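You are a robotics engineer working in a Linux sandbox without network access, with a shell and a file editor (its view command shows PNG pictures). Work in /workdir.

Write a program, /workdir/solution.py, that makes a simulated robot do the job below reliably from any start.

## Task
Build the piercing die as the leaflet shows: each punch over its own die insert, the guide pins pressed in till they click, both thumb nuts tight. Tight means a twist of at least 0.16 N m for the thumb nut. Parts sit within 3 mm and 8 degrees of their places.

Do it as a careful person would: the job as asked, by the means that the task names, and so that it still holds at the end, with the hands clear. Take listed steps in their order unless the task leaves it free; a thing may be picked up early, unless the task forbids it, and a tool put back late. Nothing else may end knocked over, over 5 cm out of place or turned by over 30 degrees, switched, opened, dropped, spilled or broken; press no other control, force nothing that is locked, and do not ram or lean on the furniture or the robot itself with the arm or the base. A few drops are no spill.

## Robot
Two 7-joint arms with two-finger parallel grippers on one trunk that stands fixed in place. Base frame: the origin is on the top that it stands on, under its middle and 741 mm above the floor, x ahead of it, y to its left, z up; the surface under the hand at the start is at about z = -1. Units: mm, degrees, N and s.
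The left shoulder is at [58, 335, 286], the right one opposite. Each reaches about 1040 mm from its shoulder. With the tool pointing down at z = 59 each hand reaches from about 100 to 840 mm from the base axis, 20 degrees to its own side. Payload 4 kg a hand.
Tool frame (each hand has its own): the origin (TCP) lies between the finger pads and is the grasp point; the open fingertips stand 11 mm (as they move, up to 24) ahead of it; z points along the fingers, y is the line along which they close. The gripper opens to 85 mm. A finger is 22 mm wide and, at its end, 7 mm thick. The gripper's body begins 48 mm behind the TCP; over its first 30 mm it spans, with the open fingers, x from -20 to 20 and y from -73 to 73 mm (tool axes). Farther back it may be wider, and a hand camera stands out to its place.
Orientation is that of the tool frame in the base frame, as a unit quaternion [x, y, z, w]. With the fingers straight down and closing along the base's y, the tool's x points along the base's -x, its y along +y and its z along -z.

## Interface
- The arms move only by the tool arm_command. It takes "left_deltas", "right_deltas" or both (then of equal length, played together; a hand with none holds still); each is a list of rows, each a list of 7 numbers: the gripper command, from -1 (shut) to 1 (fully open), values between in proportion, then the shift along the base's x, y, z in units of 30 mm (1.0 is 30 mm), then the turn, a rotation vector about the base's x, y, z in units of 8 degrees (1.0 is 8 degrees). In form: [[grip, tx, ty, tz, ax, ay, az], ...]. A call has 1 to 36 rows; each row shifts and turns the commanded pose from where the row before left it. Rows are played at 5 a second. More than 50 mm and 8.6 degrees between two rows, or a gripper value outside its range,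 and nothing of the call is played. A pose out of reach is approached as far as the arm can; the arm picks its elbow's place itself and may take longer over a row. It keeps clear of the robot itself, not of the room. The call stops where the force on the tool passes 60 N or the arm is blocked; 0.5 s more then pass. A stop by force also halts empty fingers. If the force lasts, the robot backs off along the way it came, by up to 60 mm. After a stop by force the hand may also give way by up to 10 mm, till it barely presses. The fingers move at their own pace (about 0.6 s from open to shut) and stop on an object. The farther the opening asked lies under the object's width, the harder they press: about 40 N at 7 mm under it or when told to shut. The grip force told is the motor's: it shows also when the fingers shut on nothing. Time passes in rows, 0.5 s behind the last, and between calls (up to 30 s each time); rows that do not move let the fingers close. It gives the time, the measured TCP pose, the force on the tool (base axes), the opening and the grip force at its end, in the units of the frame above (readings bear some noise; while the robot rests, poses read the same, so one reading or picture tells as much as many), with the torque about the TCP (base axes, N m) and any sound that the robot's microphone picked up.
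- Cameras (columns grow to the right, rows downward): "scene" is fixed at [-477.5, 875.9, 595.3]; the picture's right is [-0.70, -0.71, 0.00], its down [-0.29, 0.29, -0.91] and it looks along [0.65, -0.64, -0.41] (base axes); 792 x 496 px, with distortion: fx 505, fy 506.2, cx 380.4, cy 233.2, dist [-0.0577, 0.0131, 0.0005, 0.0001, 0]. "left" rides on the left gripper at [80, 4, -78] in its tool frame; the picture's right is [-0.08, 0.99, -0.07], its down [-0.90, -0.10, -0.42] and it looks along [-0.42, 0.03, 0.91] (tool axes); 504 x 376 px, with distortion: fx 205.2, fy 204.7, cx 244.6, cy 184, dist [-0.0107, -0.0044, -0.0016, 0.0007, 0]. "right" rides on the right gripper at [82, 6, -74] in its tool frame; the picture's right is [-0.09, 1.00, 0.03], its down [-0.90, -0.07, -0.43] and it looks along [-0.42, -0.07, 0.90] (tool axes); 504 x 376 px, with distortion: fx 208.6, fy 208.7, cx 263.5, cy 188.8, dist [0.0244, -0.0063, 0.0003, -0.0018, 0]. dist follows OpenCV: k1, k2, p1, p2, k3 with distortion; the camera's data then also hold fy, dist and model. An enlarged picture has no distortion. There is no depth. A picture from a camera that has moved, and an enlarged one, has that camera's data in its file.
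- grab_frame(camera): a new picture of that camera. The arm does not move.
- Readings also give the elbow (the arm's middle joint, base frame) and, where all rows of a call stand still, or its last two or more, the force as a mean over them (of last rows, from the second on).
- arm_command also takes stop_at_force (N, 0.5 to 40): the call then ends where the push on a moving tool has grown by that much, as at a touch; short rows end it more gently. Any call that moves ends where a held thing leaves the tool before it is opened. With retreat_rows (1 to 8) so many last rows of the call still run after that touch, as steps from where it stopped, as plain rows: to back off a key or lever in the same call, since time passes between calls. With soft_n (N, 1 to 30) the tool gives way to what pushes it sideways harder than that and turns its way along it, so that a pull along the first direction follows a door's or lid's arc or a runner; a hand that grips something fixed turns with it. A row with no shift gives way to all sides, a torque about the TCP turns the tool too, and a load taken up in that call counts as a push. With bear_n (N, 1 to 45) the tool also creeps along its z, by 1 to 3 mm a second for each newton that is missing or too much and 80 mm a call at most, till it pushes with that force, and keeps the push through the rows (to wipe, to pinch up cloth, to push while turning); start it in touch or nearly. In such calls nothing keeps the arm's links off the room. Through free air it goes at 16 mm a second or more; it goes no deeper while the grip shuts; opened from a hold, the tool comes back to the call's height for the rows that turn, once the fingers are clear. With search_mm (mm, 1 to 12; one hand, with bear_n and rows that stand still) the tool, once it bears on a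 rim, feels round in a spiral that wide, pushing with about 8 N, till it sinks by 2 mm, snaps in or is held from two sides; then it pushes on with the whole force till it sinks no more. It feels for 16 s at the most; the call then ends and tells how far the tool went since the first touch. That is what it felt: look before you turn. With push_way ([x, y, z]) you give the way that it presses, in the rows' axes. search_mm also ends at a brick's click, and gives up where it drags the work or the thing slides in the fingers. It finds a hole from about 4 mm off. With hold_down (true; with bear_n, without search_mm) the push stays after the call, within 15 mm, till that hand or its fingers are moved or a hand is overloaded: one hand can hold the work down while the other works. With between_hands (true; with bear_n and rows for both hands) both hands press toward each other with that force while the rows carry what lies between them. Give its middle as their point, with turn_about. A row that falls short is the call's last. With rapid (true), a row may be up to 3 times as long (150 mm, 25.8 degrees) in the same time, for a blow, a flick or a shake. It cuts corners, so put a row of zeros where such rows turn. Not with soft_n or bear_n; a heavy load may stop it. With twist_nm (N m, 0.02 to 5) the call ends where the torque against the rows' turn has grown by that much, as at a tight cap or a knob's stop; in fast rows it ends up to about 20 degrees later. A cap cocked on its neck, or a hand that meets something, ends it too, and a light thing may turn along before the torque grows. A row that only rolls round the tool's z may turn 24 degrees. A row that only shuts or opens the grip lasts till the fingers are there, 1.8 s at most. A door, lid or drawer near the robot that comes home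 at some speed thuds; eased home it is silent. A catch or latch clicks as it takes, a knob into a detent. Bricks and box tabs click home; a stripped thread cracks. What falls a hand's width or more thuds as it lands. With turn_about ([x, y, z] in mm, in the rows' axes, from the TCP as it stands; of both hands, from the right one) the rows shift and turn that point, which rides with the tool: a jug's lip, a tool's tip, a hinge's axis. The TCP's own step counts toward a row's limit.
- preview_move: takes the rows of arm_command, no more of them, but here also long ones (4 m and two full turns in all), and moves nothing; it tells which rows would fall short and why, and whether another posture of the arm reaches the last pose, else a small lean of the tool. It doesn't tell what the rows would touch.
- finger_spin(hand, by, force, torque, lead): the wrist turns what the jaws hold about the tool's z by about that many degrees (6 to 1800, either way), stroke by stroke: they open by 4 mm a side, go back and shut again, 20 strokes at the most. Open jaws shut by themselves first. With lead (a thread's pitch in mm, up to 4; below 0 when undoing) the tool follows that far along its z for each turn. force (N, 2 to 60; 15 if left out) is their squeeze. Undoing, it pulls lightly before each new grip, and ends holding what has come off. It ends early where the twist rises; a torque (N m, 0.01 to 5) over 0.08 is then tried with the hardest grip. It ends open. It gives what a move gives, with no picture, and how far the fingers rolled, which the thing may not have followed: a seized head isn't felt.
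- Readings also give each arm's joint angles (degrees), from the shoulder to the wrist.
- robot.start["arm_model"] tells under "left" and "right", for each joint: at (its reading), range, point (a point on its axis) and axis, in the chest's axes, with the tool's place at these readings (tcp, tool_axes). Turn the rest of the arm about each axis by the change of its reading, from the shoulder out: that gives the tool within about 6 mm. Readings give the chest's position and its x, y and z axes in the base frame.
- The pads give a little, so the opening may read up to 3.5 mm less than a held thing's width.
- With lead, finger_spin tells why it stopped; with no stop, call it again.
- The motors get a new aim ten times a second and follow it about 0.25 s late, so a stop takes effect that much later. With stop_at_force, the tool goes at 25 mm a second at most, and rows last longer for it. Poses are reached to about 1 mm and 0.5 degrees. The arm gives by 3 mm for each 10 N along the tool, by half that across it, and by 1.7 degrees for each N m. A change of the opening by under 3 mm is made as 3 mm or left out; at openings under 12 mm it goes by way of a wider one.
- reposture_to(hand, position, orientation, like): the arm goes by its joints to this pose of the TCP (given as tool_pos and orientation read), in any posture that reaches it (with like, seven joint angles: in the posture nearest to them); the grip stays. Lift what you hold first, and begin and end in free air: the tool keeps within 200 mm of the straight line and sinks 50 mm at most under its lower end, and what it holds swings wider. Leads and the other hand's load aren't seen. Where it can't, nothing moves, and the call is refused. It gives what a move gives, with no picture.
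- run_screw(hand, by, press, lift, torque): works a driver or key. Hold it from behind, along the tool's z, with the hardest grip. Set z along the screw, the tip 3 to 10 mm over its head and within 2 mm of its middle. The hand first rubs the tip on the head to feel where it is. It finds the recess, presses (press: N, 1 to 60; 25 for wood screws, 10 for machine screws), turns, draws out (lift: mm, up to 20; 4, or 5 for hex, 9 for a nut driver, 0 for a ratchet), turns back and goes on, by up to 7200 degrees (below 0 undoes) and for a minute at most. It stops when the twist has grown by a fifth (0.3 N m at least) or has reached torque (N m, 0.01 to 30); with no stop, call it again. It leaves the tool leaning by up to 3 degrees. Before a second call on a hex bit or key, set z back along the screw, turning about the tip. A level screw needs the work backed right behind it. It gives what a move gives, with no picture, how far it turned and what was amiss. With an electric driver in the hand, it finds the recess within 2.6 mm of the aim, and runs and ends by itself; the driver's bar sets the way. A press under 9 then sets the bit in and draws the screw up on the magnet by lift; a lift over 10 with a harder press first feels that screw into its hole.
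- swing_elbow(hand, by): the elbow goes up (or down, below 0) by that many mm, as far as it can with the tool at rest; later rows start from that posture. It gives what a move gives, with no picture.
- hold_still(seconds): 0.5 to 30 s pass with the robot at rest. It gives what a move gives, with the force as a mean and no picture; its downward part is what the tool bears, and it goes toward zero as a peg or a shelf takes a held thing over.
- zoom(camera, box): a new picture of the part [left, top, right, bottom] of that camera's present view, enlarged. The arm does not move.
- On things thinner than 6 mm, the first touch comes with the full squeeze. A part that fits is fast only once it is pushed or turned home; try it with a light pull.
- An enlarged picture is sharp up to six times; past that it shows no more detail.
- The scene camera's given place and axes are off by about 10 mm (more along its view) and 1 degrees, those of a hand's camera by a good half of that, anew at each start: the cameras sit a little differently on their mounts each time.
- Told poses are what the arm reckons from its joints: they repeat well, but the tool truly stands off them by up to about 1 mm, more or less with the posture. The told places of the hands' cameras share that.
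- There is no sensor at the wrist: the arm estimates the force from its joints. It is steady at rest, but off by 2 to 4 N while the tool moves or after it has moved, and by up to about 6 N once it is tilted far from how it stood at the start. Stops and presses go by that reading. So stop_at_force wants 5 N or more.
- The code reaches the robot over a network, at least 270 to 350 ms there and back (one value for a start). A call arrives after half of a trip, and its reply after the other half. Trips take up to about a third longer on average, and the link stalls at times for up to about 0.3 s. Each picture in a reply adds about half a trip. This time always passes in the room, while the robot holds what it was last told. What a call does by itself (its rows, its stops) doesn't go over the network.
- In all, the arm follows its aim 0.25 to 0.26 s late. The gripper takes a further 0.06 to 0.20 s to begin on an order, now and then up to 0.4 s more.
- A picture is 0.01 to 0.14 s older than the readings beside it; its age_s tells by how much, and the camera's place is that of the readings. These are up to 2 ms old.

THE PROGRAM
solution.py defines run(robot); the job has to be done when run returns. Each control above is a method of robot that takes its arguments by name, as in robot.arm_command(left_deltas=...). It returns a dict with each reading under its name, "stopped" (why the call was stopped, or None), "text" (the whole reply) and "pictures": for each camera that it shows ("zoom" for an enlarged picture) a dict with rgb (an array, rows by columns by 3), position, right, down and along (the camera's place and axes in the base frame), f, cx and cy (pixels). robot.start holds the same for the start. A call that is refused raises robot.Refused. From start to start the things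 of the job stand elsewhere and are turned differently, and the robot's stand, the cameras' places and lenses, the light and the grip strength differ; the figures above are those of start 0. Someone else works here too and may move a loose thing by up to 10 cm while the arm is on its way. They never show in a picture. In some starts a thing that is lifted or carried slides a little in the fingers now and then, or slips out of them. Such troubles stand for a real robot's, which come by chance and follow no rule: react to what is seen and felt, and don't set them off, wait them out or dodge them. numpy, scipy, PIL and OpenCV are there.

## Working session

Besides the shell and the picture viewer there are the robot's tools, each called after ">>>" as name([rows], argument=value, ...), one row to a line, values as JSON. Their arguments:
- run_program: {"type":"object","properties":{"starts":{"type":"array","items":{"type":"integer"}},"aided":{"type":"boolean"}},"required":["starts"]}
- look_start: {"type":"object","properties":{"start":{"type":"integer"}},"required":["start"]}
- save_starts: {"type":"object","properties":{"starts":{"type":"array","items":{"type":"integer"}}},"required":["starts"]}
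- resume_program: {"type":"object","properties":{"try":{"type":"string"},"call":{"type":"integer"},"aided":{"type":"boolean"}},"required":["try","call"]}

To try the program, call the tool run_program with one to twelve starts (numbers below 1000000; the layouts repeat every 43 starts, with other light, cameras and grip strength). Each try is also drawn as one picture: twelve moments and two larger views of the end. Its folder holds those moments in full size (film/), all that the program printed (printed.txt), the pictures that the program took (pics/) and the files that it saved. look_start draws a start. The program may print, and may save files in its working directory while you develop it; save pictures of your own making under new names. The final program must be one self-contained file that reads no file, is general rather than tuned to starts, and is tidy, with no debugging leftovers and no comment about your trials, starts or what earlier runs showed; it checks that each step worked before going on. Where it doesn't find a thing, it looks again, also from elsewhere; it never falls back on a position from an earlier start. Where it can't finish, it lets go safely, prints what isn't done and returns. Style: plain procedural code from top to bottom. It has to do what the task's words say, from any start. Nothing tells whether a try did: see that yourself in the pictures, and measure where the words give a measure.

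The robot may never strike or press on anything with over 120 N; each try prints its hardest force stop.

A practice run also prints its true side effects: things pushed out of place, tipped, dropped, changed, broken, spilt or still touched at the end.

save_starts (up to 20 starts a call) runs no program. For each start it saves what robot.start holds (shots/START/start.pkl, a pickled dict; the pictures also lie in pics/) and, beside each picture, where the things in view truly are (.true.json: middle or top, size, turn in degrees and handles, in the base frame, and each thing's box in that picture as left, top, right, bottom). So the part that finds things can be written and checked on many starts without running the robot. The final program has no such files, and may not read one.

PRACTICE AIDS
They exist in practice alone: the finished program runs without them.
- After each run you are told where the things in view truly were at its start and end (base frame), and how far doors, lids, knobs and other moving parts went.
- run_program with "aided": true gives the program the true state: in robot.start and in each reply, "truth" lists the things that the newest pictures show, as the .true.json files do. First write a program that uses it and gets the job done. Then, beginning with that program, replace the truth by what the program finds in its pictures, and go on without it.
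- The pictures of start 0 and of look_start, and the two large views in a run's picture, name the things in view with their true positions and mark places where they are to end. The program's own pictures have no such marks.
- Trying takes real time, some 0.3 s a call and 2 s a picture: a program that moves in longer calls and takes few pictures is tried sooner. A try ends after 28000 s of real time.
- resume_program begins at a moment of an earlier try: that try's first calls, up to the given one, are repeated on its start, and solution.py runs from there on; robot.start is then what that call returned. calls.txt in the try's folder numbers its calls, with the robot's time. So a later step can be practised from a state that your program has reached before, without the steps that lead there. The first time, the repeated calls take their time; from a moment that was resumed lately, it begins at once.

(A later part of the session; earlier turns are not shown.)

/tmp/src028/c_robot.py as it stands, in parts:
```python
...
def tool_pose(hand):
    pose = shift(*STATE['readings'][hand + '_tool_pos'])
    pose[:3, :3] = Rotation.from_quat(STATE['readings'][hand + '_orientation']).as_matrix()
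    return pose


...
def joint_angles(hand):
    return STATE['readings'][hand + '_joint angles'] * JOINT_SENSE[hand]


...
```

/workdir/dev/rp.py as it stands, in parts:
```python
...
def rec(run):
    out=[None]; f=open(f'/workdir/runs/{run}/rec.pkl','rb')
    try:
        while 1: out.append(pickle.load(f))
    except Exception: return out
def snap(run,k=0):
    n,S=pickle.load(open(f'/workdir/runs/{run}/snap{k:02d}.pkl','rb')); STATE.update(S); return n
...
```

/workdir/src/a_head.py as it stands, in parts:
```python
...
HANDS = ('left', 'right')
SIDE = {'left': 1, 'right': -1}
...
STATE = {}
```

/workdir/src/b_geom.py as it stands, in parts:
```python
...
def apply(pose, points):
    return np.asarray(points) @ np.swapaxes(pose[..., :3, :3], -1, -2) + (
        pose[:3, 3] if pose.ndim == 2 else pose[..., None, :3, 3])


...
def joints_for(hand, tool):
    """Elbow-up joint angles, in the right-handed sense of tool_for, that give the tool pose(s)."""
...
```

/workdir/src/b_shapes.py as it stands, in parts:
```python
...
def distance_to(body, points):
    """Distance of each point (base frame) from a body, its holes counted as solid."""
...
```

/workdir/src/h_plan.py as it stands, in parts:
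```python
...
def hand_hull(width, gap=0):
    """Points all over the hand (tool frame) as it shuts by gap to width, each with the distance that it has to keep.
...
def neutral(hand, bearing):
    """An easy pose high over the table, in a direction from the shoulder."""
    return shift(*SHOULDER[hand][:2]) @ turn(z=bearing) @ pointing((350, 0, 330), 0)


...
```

View /tmp/m.png

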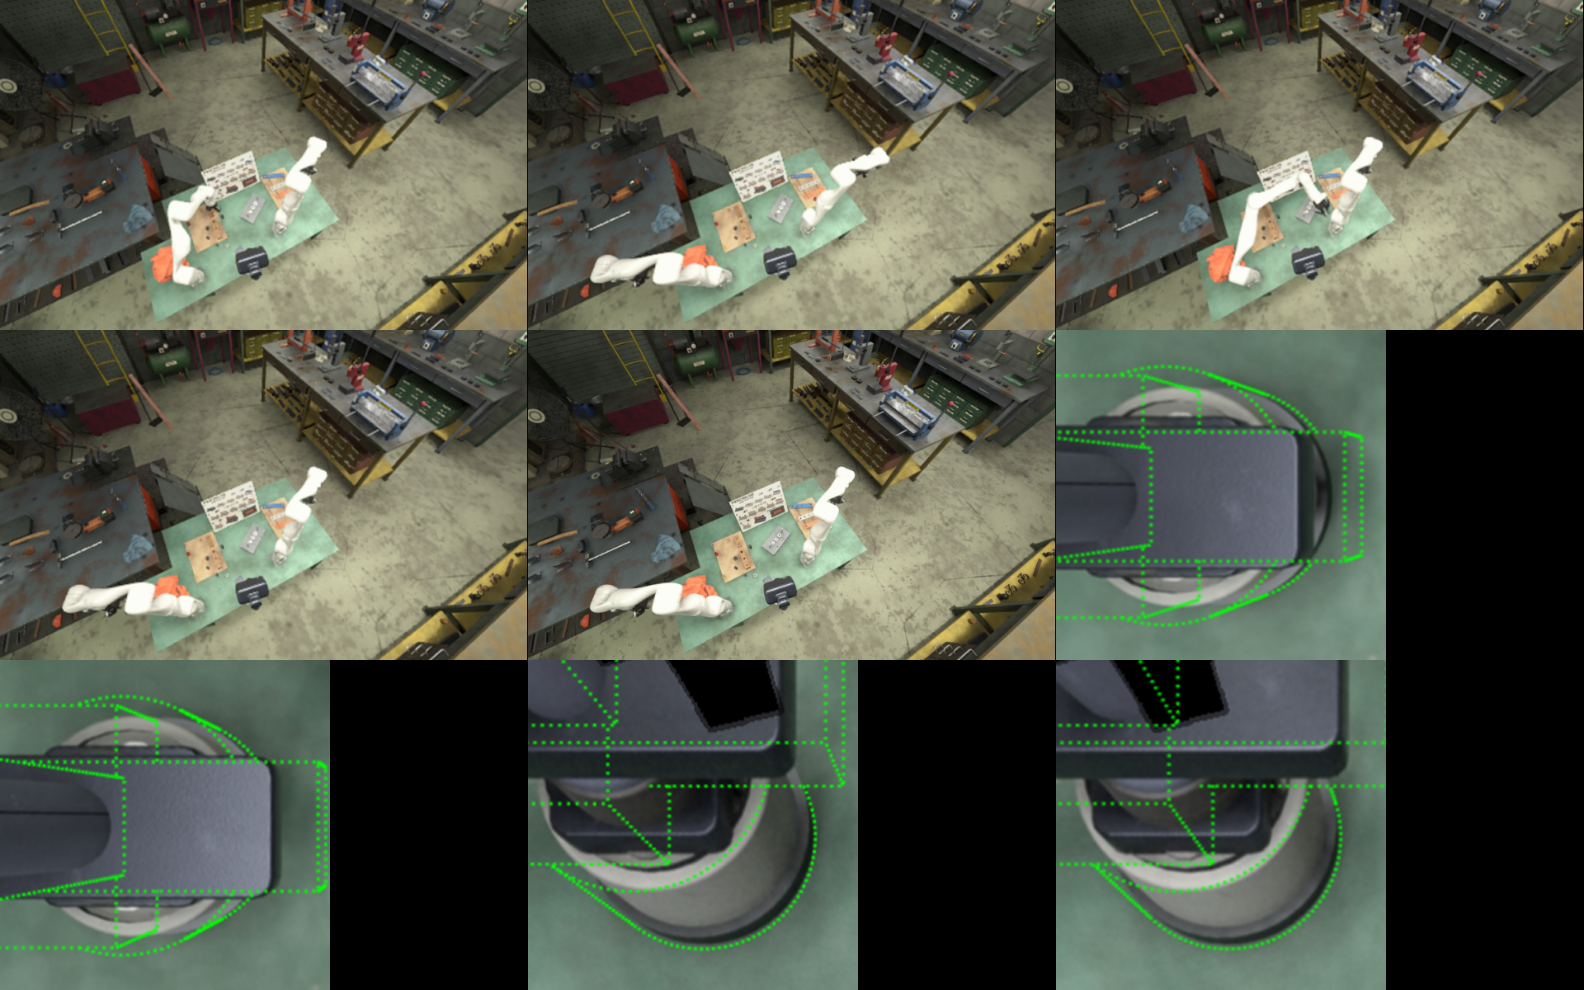

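```bash
cd /workdir/dev; cat > /tmp/a.py <<'E'
exec(open('/workdir/dev/rp.py').read())
R=rec('031_start39'); snap('031_start39',3)
for n in range(562,len(R)):
    c,r=R[n]
    if r is None: print(n,c,'refused'); continue
    STATE['readings'].update(r); h=max(HANDS,key=lambda h:np.linalg.norm((tool_pose(h)-neutral(h,60*SIDE[h]))[:3,3]))
    T=tool_pose(h); print(n,c[:3],round(r['t']),h[0],T[:3,3].round(),T[:3,2].round(2),joint_angles(h).round(),joints_for(h,T).round(),np.round(r[h+'_elbow']),distance_to(STATE['shoe'],apply(T,hand_hull(20)[:,:3])).min().round())
E
python /tmp/a.py
```

```text
562 arm 1199 r [ 138. -364.   98.] [-0.67  0.19 -0.71] [-29.  37.  14. 134.  -9.  55.  10.] [-18.  35.   0. 134.  -2.  55.  -0.] [ 276. -456.  624.] 69.0
563 rep 1222 r [ 235. -633.  330.] [ 0.  0. -1.] [-57.   6.  -4.  96.   0.  78.  -1.] [-60.   6.   0.  96.   0.  78.  -0.] [  78. -368.  704.] 373.0
564 reposture_to refused
565 arm 1231 l [443. -98. 175.] [-0.21 -0.23 -0.95] [-27.  45. -22.  70.  -3.  67. -67.] [-39.  43.   0.  71. -19.  69. -56.] [326. 200. 585.] 183.0
566 arm 1234 l [ 133. -298.   98.] [-0.4  -0.11 -0.91] [-61.  58. -24.  61.  -5.  63. -88.] [-72.  56.   0.  62. -27.  67. -75.] [236.  21. 510.] 65.0
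567 arm 1236 l [ 132. -299.   99.] [-0.4  -0.11 -0.91] [-61.  58. -24.  61.  -5.  63. -88.] [-72.  55.   0.  62. -27.  66. -75.] [235.  21. 511.] 66.0
568 rep 1263 l [234. 634. 330.] [ 0. -0. -1.] [59.  6.  2. 96. -0. 78.  1.] [60.  6.  0. 96. -0. 78.  0.] [ 78. 370. 704.] 788.0
569 reposture_to refused
570 arm 1270 r [ 138. -365.   98.] [-0.66  0.2  -0.72] [-29.  36.  14. 134.  -8.  55.   9.] [-19.  35.   0. 134.  -2.  54.  -1.] [ 273. -455.  627.] 71.0
571 arm 1272 r [ 138. -366.   98.] [-0.66  0.2  -0.72] [-29.  36.  14. 134.  -8.  55.   9.] [-19.  35.   0. 134.  -2.  54.  -1.] [ 273. -456.  627.] 71.0
572 rep 1296 l [235. 633. 330.] [-0. -0. -1.] [59.  6.  2. 96. -0. 78.  1.] [60.  6.  0. 96. -0. 78.  0.] [ 78. 370. 704.] 787.0
573 reposture_to refused
574 arm 1305 l [431. -94. 170.] [-0.41 -0.38 -0.83] [-10.  56. -48.  70.   4.  69.  65.] [-32.  47.   0.  71. -34.  75.  90.] [402. 278. 525.] 170.0
575 arm 1308 l [ 136. -290.   98.] [-0.68 -0.18 -0.71] [-42.  74. -58.  60.  11.  65.  90.] [-63.  61.   0.  62. -45.  74. 121.] [365.  67. 409.] 63.0
576 arm 1310 l [ 135. -290.   99.] [-0.68 -0.19 -0.71] [-42.  74. -58.  61.  11.  64.  90.] [-63.  61.   0.  62. -46.  74. 122.] [367.  69. 408.] 62.0
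577 arm 1333 l [ 140. -289.  259.] [-0.68 -0.19 -0.7 ] [-43.  62. -61.  52.   6.  79.  83.] [-62.  51.   0.  54. -44.  88. 108.] [337.  86. 487.] 178.0
578 reposture_to refused
579 arm 1336 l [ 132. -285.  236.] [-0.63 -0.13 -0.76] [-48.  60. -51.  51.   2.  81.  44.] [-65.  52.   0.  52. -39.  88.  65.] [308.  67. 502.] 166.0
580 rep 1362 l [236. 634. 330.] [-0. -0. -1.] [56.  6.  4. 96. -0. 78.  1.] [60.  6.  0. 96.  0. 78.  0.] [ 80. 370. 704.] 788.0
581 reposture_to refused
582 arm 1370 r [ 138. -364.   98.] [-0.67  0.19 -0.72] [-29.  37.  14. 134.  -9.  56.  10.] [-18.  35.   0. 134.  -2.  55.  -0.] [ 276. -455.  624.] 69.0
583 arm 1371 r [ 138. -364.   98.] [-0.67  0.19 -0.72] [-29.  37.  14. 134.  -9.  56.  10.] [-18.  35.   0. 134.  -2.  55.  -0.] [ 276. -455.  625.] 69.0
584 rep 1374 l [236. 633. 330.] [-0. -0. -1.] [56.  6.  4. 96. -0. 78.  1.] [60.  6.  0. 96.  0. 79. -0.] [ 80. 370. 704.] 787.0
```

```bash
cd /workdir; wc -l src/*.py; cat src/a_head.py src/b_geom.py src/b_shapes.py src/c_robot.py
```

```text
   47 src/a_head.py
   65 src/b_geom.py
  212 src/b_shapes.py
  101 src/c_robot.py
  203 src/d_vision.py
   53 src/e_calib.py
   83 src/f_world.py
  225 src/g_detect.py
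  298 src/h_plan.py
  197 src/i_move.py
  466 src/j_task.py
 1950 total
"""Builds the piercing die of the leaflet with a two-armed robot. Units: mm, degrees, N."""
from collections import Counter
from functools import lru_cache, reduce
from itertools import product

import cv2
import numpy as np
from scipy.spatial.transform import Rotation

HANDS = ('left', 'right')
SIDE = {'left': 1, 'right': -1}
SHOULDER = {'left': np.array([60.0, 330.0, 286.0]), 'right': np.array([60.0, -330.0, 286.0])}
JOINT_SENSE = {'left': np.array([-1, 1, 1, 1, 1, 1, 1]), 'right': np.array([1, 1, -1, 1, -1, 1, -1])}
UPPER_ARM, FOREARM, HAND_LENGTH = 420.8, 314.4, 309.6
JOINT_LOW = np.array([-82, -45, -90, 14, -140, 16, -163])
JOINT_HIGH = np.array([135, 100, 90, 142, 140, 113, 163])
ARM_ERROR = np.array([0.3, 0.3, 0.3, 0.06, 0.06, 0.06])
ARM_GIVE = 0.15
CAMERA_ERROR = np.array([6, 6, 6, 0.6, 0.6, 0.6, 0.4])
PAD_STRIP = np.array([(11.05, 1.5, -38.4), (11.05, 6.6, -38.4), (10.8, 6.6, -4.0), (10.8, 1.5, -4.0)])
MAP_CORNER, MAP_CELL, MAP_CELLS = np.array([-200, -1050, 20]), np.array([5, 5, 35]), np.array([220, 420, 7])
HUES = {'white': (0.02, -0.03), 'red': (0.85, -0.1), 'brass': (0.2, -0.6), 'blue': (-0.24, 0.28),
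        'orange': (0.48, -0.48), 'table': (-0.14, -0.14)}
COLOURS = ('black', 'white', 'red', 'brass', 'blue', 'orange')
SEARCH_ORDER = ('blue', 'orange', 'red', 'white', 'black', 'brass')
MAY_LOOK = {'orange': ('orange', 'brass')}
SCAN_BOXES = [[20 + 152 * i, 10 + 115 * j, 180 + 152 * i, 130 + 115 * j] for i in range(3) for j in range(2)]
SCAN_BOXES.append([150, 225, 354, 376])
HOVER = 42
COST_LIMIT = 75
STUD_TOP = 89
PRESS_FORCES = ((10, 16, 22, 28), (16, 26, 32, 38), (20, 32, 40, 45), (20, 32, 40, 45))
NUT_LEAD, NUT_SNUG, NUT_FIRM = 1.25, 0.25, 0.4

# The leaflet's steps: the part, where its middle belongs in the shoe's frame, and the height of what it first enters.
STEPS = [('small insert', (-39, 0, -1), 0), ('square insert', (0, 0, -1), 0), ('large insert', (40, 0, -1), 0),
         ('guide pin', (-39, -42, 3), 0), ('guide pin', (39, -42, 3), 0),
         ('spacer', (-78, 0, 8), STUD_TOP), ('spacer', (78, 0, 8), STUD_TOP),
         ('stripper plate', (0, 0, 20), STUD_TOP),
         ('spring', (-78, 0, 36.5), STUD_TOP), ('spring', (78, 0, 36.5), STUD_TOP),
         ('holder plate', (0, 0, 54), STUD_TOP),
         ('small punch', (-39, 0, 44.5), 59), ('square punch', (0, 0, 44.5), 59), ('large punch', (40, 0, 44.5), 59),
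         ('collar', (-78, 0, 65.2), STUD_TOP), ('collar', (78, 0, 65.2), STUD_TOP),
         ('backing plate', (0, 0, 75.3), STUD_TOP),
         ('thumb nut', (-78, 0, 87), STUD_TOP), ('thumb nut', (78, 0, 87), STUD_TOP)]
UP = np.array([0.0, 0.0, 1.0])
STATE = {}


# ---------------------------------------------------------------- geometry

def unit(v):
    return v / (np.linalg.norm(v, axis=-1, keepdims=True) + 1e-12)


def shift(x=0.0, y=0.0, z=0.0):
    """A pure translation as a 4 x 4 pose; arrays give a stack of poses."""
    offset = np.stack(np.broadcast_arrays(x, y, z), -1)
    pose = np.tile(np.eye(4), offset.shape[:-1] + (1, 1))
    pose[..., :3, 3] = offset
    return pose


def turn(x=0.0, y=0.0, z=0.0):
    """A rotation vector in degrees as a 4 x 4 pose; arrays give a stack of poses."""
    vector = np.stack(np.broadcast_arrays(x, y, z), -1).astype(float)
    pose = np.tile(np.eye(4), (vector.size // 3, 1, 1))
    pose[:, :3, :3] = Rotation.from_rotvec(vector.reshape(-1, 3), degrees=True).as_matrix()
    return pose.reshape(vector.shape[:-1] + (4, 4))


def apply(pose, points):
    return np.asarray(points) @ np.swapaxes(pose[..., :3, :3], -1, -2) + (
        pose[:3, 3] if pose.ndim == 2 else pose[..., None, :3, 3])


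def local(pose, points):
    return (np.asarray(points) - pose[:3, 3]) @ pose[:3, :3]


def nudged(pose, step):
    """The pose shifted by step[:3] and turned about its own origin by step[3:], in base axes."""
    result = turn(*step[3:6]) @ pose
    result[:3, 3] = pose[:3, 3] + step[:3]
    return result


def step_between(start, end):
    rotation = Rotation.from_matrix(end[:3, :3] @ start[:3, :3].T)
    return np.r_[end[:3, 3] - start[:3, 3], rotation.as_rotvec(degrees=True)]


def angle_between(a, b):
    return np.degrees(np.arccos(np.clip((unit(a) * unit(b)).sum(-1), -1, 1)))


def joints_for(hand, tool):
    """Elbow-up joint angles, in the right-handed sense of tool_for, that give the tool pose(s)."""
    wrist = tool[..., :3, 3] - HAND_LENGTH * tool[..., :3, 2] - SHOULDER[hand]
    reach = np.linalg.norm(wrist, axis=-1)
    elbow = np.arccos(np.clip((reach ** 2 - UPPER_ARM ** 2 - FOREARM ** 2) / (2 * UPPER_ARM * FOREARM), -1, 1))
    lean = np.arccos(wrist[..., 2] / reach) - np.arctan2(FOREARM * np.sin(elbow), UPPER_ARM + FOREARM * np.cos(elbow))
    bearing = np.arctan2(wrist[..., 1], wrist[..., 0])
    m = turn(y=-np.degrees(lean + elbow)) @ turn(z=-np.degrees(bearing)) @ tool @ turn(z=180)
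    return np.degrees(np.stack([bearing, lean, 0 * lean, elbow, np.arctan2(m[..., 1, 2], m[..., 0, 2]),
                                np.arccos(np.clip(m[..., 2, 2], -1, 1)), np.arctan2(m[..., 2, 1], -m[..., 2, 0])], -1))


def tool_for(hand, joints):
    q = np.asarray(joints, float).T
    return (shift(*SHOULDER[hand]) @ turn(z=q[0]) @ turn(y=q[1]) @ turn(z=q[2]) @ shift(z=UPPER_ARM) @ turn(y=q[3])
            @ turn(z=q[4]) @ shift(z=FOREARM) @ turn(y=q[5]) @ turn(z=q[6] + 180) @ shift(z=HAND_LENGTH))


# ---------------------------------------------------------------- shapes

def rod(radius, z0, z1, x=0.0, y=0.0, bevels=(0, 0)):
    return bar(radius, 0.0, z0, z1, x, y, bevels)


def bar(half_x, half_y, z0, z1, x=0.0, y=0.0, bevels=(0, 0)):
    """An upright prism; bevels are the chamfers of its lower and upper rim, negative for those of a hole."""
    return (x, y, z0, z1, half_x, half_y, bevels)


def shape(colour, solids, holes=(), fold=0, flips=True):
    """The first solid is the one to grip. fold is the symmetry about z (0: round); flips: both ends are alike."""
    extent = max(np.hypot(np.hypot(abs(x) + a, abs(y) + b), max(-z0, z1)) for x, y, z0, z1, a, b, _ in solids)
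    return dict(colour=colour, solids=list(solids), holes=list(holes), fold=fold, flips=flips, flutes=0, extent=extent,
                foot=min(solid[2] for solid in solids), top=max(solid[3] for solid in solids))


def ring(colour, radius, bore, height, bevels, countersink=0.0):
    ends = (-height / 2, height / 2)
    return shape(colour, [rod(radius, *ends, bevels=bevels)], [rod(bore, *ends, bevels=(-countersink, -countersink))],
                 flips=bevels[0] == bevels[1])


def punch(head, shank, square=False):
    return shape('black', [bar(head, head * square, 14.5, 26.5, bevels=(0, 1)),
                           bar(shank, shank * square, -26.5, 14.5, bevels=(1.5, 0))], fold=4 * square, flips=False)


def pierced_plate(colour, height):
    ends = (-height / 2, height / 2)
    holes = [rod(7.4, *ends, x) for x in (-78, 40, 78)] + [rod(4.4, *ends, -39), bar(5.4, 5.4, *ends)]
    return shape(colour, [bar(95, 19, *ends)], holes, fold=1)


SHAPES = {
    'shoe': shape('grey', [bar(110, 60, -22, 0)] + [rod(7, 0, 76, x) for x in (-78, 78)]
                  + [rod(3.8, 79, 88, x) for x in (-78, 78)],
                  [rod(11.4, -12, 0, -39), bar(12.5, 12.5, -12, 0), rod(15.4, -12, 0, 40),
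                   rod(4.4, -12, 0, -39, -42), rod(4.4, -12, 0, 39, -42)], fold=1),
    'parts board': shape('wood', [bar(165, 120, -12, 0), bar(75, 18, 0, 30, -69.5, -70), bar(50, 18, 0, 12, 85.5, -70)],
                         [rod(4.7, 0, 30, -124.5, -70), bar(5.8, 5.8, 0, 30, -69.5, -70), rod(7.7, 0, 30, -14.5, -70),
                          rod(4.9, 0, 12, 60.5, -70), rod(4.9, 0, 12, 110.5, -70)], fold=1),
    'plate board': shape('wood', [bar(165, 120, -12, 0)] + [bar(105, 4, 0, 8, 20, y) for y in (-60, 60)], fold=1),
    'leaflet': shape('white', [bar(148.5, 210, -2, 0, 148.5)], fold=1),
    'leaflet foot': shape('white', [bar(98, 210, 0, 6, 96)], fold=1),
    'arm base': shape('white', [bar(53, 50, -12, 0), rod(48, 0, 360), bar(15, 32, 0, 130, -45)], fold=1),
    'post': shape('black', [rod(56, -12, 60), bar(100, 24, 80, 108, -10), bar(60, 45, 60, 108, -45),
                            bar(60, 18, 108, 900, -42)], fold=1),
    'small insert': ring('white', 11, 4.1, 22, (1.5, 0)),
    'square insert': shape('white', [bar(12, 12, -11, 11, bevels=(1.5, 0))], [bar(5.1, 5.1, -11, 11)], 4, False),
    'large insert': ring('white', 15, 7.1, 22, (1.5, 0)),
    'guide pin': shape('brass', [rod(7, -3, 13, bevels=(0, 1.01)), rod(4, -13, -3, bevels=(1.5, 0))], flips=False),
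    'spacer': ring('white', 12, 7.4, 16, (0.6, 0.6), 0.6),
    'stripper plate': pierced_plate('blue', 8),
    'spring': ring('red', 13.5, 7.5, 25, (0.6, 0.6), 0.6),
    'holder plate': pierced_plate('white', 10),
    'small punch': punch(8, 4),
    'square punch': punch(9, 5, square=True),
    'large punch': punch(11, 7),
    'collar': ring('brass', 11.5, 7.4, 12.3, (0.6, 0.6), 0.6),
    'backing plate': shape('orange', [bar(95, 19, -4, 4)], [rod(7.5, -4, 4, x) for x in (-78, 78)], fold=2),
    'thumb nut': dict(shape('black', [rod(14.55, -3, 7), rod(9, -7, -3)], [rod(4.1, -7, 7, bevels=(-0.8, 0))],
                            flips=False), flutes=18),
}


def crossing(prism, origin, ways):
    """Distances at which rays enter and leave a prism; a miss enters after it leaves."""
    x, y, z0, z1, a, b, _ = prism
    ways = np.where(np.abs(ways) < 1e-9, 1e-9, ways)
    origin = origin - (x, y, (z0 + z1) / 2)
    middle, half = -origin / ways, np.array([a, b, (z1 - z0) / 2]) / np.abs(ways)
    if b:
        return (middle - half).max(-1), (middle + half).min(-1)
    flat = np.hypot(ways[..., 0], ways[..., 1])
    nearest = -(origin[..., 0] * ways[..., 0] + origin[..., 1] * ways[..., 1]) / flat ** 2
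    room = a * a - ((origin[..., 0] * ways[..., 1] - origin[..., 1] * ways[..., 0]) / flat) ** 2
    chord = np.sign(room) * np.sqrt(np.abs(room)) / flat
    return (np.maximum(nearest - chord, (middle - half)[..., 2]), np.minimum(nearest + chord, (middle + half)[..., 2]))


def first_hit(body, origin, ways):
    """Distance along each ray (base frame) to the body, infinite for a miss."""
    form = SHAPES[body['kind']]
    origin, ways = local(body['pose'], origin), ways @ body['pose'][:3, :3]
    holes = [crossing(hole, origin, ways) for hole in form['holes']]
    best = np.inf
    for solid in form['solids']:
        enter, leave = crossing(solid, origin, ways)
        for hole_enter, hole_leave in holes:
            enter = np.where((hole_enter <= enter + 1e-3) & (hole_leave > enter), hole_leave, enter)
        best = np.where((leave > enter + 0.05) & (enter > 0), np.minimum(best, enter), best)
    return best


def distance_to(body, points):
    """Distance of each point (base frame) from a body, its holes counted as solid."""
    px, py, pz = np.moveaxis(local(body['pose'], points), -1, 0)
    best = np.inf
    for x, y, z0, z1, a, b, _ in SHAPES[body['kind']]['solids']:
        dx, dy = np.abs(px - x), np.abs(py - y)
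        side = np.hypot(np.maximum(dx - a, 0), np.maximum(dy - b, 0)) if b else np.maximum(np.hypot(dx, dy) - a, 0)
        best = np.minimum(best, np.hypot(side, pz - np.clip(pz, z0, z1)))
    return best


def is_inside(body, points):
    """Which of the points (base frame) lie in the material of a body."""
    form, inside = SHAPES[body['kind']], False
    for prism in form['solids'] + form['holes']:
        enter, leave = crossing(prism, local(body['pose'], points), UP)
        inside = np.where((enter < 0) & (leave > 0), prism in form['solids'], inside)
    return inside


@lru_cache(None)
def fixed_edges(kind, spacing, distant):
    """Points and directions along the rims and corners of a shape, and the axis points of its rods.

    Flutes and small chamfers do not show from a distance.
    """
    points, ways, axes = [], [], [np.zeros((0, 4))]
    for prism in SHAPES[kind]['solids'] + SHAPES[kind]['holes']:
        x, y, z0, z1, a, b, bevels = prism
        under, upper = (0 if distant and bevel <= 1 else bevel for bevel in bevels)
        rims = {(under, z0), (0, z0 + abs(under)), (0, z1 - abs(upper)), (upper, z1)}
        levels = z0 + under + (z1 - upper - z0 - under) * fractions(z1 - z0, spacing)
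        if b:
            corners = np.array([(a, b, 0), (-a, b, 0), (-a, -b, 0), (a, -b, 0)]) + (x, y, 0)
            for corner, side in zip(corners, np.roll(corners, -1, 0) - corners):
                level = [corner + t * side + inset * np.cross(UP, unit(side)) + z * UP
                         for t in fractions(np.linalg.norm(side), spacing) for inset, z in rims]
                points += level + [corner + z * UP for z in levels]
                ways += [unit(side)] * len(level) + [UP] * len(levels)
            continue
        angles = 2 * np.pi * fractions(2 * np.pi * a, min(spacing, a)) + [[0], [0.001]]
        flutes = SHAPES[kind]['flutes'] * (prism == SHAPES[kind]['solids'][0] and spacing < 2 and not distant)
        for inset, z in rims:
            radii = a - inset + np.clip(0.75 * np.sin(flutes * angles), -0.5, 0.5)
            rim, ahead = np.stack([x + radii * np.cos(angles), y + radii * np.sin(angles), z + 0 * angles], -1)
            points += list(rim)
            ways += list(unit(ahead - rim))
        if prism in SHAPES[kind]['solids']:
            axes.append([(x, y, z, a) for z in levels])
    return np.array(points), np.array(ways), np.vstack(axes)


def fractions(length, spacing):
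    count = max(1, round(length / spacing))
    return (np.arange(count) + 0.5) / count


def is_distant(body, eye):
    return np.linalg.norm(local(body['pose'], eye)) > 250


def outline(body, eye, spacing, others=()):
    """Points and directions (base frame) of those edges of a body that can be seen from the eye."""
    points, ways, axes = fixed_edges(body['kind'], spacing, is_distant(body, eye))
    toward = local(body['pose'], eye)[:2] - axes[:, :2]
    angle = np.arctan2(toward[:, 1], toward[:, 0]) + np.array([[-1], [1]]) * np.arccos(
        np.minimum(1, axes[:, 3] / (np.linalg.norm(toward, axis=1) + 1e-9)))
    flanks = (axes[:, :3] + axes[:, 3:] * np.stack([np.cos(angle), np.sin(angle), 0 * angle], -1)).reshape(-1, 3)
    points = apply(body['pose'], np.vstack([points, flanks]))
    ways = np.vstack([ways, np.tile(UP, (len(flanks), 1))]) @ body['pose'][:3, :3].T
    distance = np.linalg.norm(points - eye, axis=1)
    rays = (points - eye) / distance[:, None]
    seen = first_hit(body, eye, rays) > distance - 0.1
    for other in others:
        seen &= first_hit(other, eye, rays) > distance - 3
    return points[seen], ways[seen]


@lru_cache(None)
def prism_points(prism):
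    x, y, z0, z1, a, b, _ = prism
    if b:
        return box_points((x - a, y - b, z0), (x + a, y + b, z1), max(7, b / 3, (z1 - z0) / 20))
    return np.array([(x + a * np.cos(t), y + a * np.sin(t), z) for t in np.radians(np.arange(0, 360, 15))
                     for z in np.linspace(z0, z1, 3 + int((z1 - z0) / 20))])


@lru_cache(None)
def skin(kind):
    """Points all over the outside of a shape."""
    return np.vstack([prism_points(solid) for solid in SHAPES[kind]['solids']])


def box_points(low, high, spacing):
    """A lattice on the faces of a box."""
    ticks = [np.linspace(a, b, int(abs(b - a) / spacing) + 2) for a, b in zip(low, high)]
    points = np.stack(np.meshgrid(*ticks), -1).reshape(-1, 3)
    return points[(np.isclose(points, low) | np.isclose(points, high)).any(1)]


def fingertip(width):
    """How far the fingertips stand ahead of the TCP at an opening."""
    return np.sqrt(57.15 ** 2 - (width / 2 - 5.8) ** 2) - 32.6


def finger_boxes(width):
    """Opposite corners, in the tool frame, of the boxes that make up both fingers."""
    y, z = width / 2, fingertip(width)
    boxes = np.array([[(-11.2, y, z - 40), (11.2, y + 7, z)],
                      [(-7.5, y + 7, z - 42), (7.5, y + 14.5, z - 8)],
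                      [(-13.5, y, z - 60), (13.5, y + 26, z - 38)],
                      [(-19.5, y, -50), (19.5, y + 15, z - 39)],
                      [(-19.5, 0, -90), (19.5, 63 + width / 8.5, -48)]])
    return np.vstack([boxes, boxes * (1, -1, 1)])


# ---------------------------------------------------------------- moving the arms

def call(control, **arguments):
    """Uses one of the robot's controls, keeps its readings and counts the clicks heard."""
    reply = getattr(STATE['robot'], control)(**arguments)
    STATE['readings'].update(reply)
    STATE['clicks'] += 'snap' in str(reply.get('heard'))
    return reply


def tool_pose(hand):
    pose = shift(*STATE['readings'][hand + '_tool_pos'])
    pose[:3, :3] = Rotation.from_quat(STATE['readings'][hand + '_orientation']).as_matrix()
    return pose


def opening(hand):
    return STATE['readings'][hand + '_gripper_width']


def joint_angles(hand):
    return STATE['readings'][hand + '_joint angles'] * JOINT_SENSE[hand]


def play(hand, steps, **options):
    """Plays steps of six numbers (mm and degrees, base axes), keeps track of the commanded pose and gives the reply."""
    grip = float(np.clip(STATE['grip'][hand] / 42.5 - 1, -1, 1))
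    rows = [[grip] + (np.asarray(step) / (30, 30, 30, 8, 8, 8)).tolist() for step in steps]
    for first in range(0, len(rows), 36):
        reply = call('arm_command', **{hand + '_deltas': rows[first:first + 36]}, **options)
        if reply['stopped'] or 'out of reach' in reply['text']:
            STATE['aim'][hand] = tool_pose(hand)
            return reply
    STATE['aim'][hand] = reduce(nudged, steps, STATE['aim'][hand])
    return reply


def follow(hand, poses, stride=40.0, rest=0, **options):
    """Takes the tool through the poses in straight lines, then rests for some rows."""
    steps = []
    for start, end in zip([STATE['aim'][hand], *poses], poses):
        step = step_between(start, end)
        count = int(max(np.linalg.norm(step[:3]) / stride, np.linalg.norm(step[3:]) / 8.4)) + 1
        steps += [step / count] * count
    return play(hand, steps + [np.zeros(6)] * rest, **options)


def feel(hand, goal, force, stride=2.0, tries=5):
    """Goes straight toward the goal until the tool is stopped twice at the same place."""
    for attempt in range(tries):
        start, before = STATE['aim'][hand], tool_pose(hand)[:3, 3]
        step = step_between(start, goal)
        if "row's line" not in (follow(hand, [goal], stride, stop_at_force=force)['stopped'] or ''):
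            break
        share = (tool_pose(hand) - start)[:3, 3] @ step[:3] / (step[:3] @ step[:3] + 1e-9)
        STATE['aim'][hand] = nudged(start, np.clip(share, 0, 1) * step)
        if attempt and np.linalg.norm(tool_pose(hand)[:3, 3] - before) < 1:
            break


def bear(hand, forces, **options):
    """Pushes straight down with one force after the other, or until something clicks, and eases off again."""
    clicks = STATE['clicks']
    for force in forces:
        reply = play(hand, [np.zeros(6)] * 6, bear_n=force, push_way=[0, 0, -1], **options)
        if reply['stopped'] or STATE['clicks'] > clicks:
            break
    give = ARM_GIVE * (1 + tool_pose(hand)[2, 2] ** 2) * max(0, reply[hand + '_ft_force'][2] - 2)
    play(hand, [np.r_[give * UP, 0, 0, 0]])
    STATE['aim'][hand] = tool_pose(hand)


def rise(hand, height):
    """Draws the tool up, slowly at first."""
    follow(hand, [over(STATE['aim'][hand], min(height, stage)) for stage in (3, 10, np.inf)], stride=15)
    if np.abs(step_between(tool_pose(hand), STATE['aim'][hand])).max() > 1:
        STATE['aim'][hand] = tool_pose(hand)


def set_grip(hand, width):
    STATE['grip'][hand] = width
    return play(hand, [np.zeros(6)] * 2)


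def reposture(hand, pose):
    """Goes to the pose by the joints, into the elbow-up posture; tells whether the robot found a way to try."""
    try:
        reply = call('reposture_to', hand=hand, position=pose[:3, 3].tolist(),
                     orientation=Rotation.from_matrix(pose[:3, :3]).as_quat().tolist(),
                     like=(joints_for(hand, pose) * JOINT_SENSE[hand]).tolist())
    except STATE['robot'].Refused:
        return False
    STATE['aim'][hand] = pose if is_at(hand, pose) and not reply['stopped'] else tool_pose(hand)
    return True


def pointing(position, heading, tilt=0.0):
    """Tool pose with the camera on the side of the heading and the fingers tilted from plumb toward it."""
    return shift(*position) @ turn(z=heading) @ turn(x=180) @ turn(y=tilt)
```

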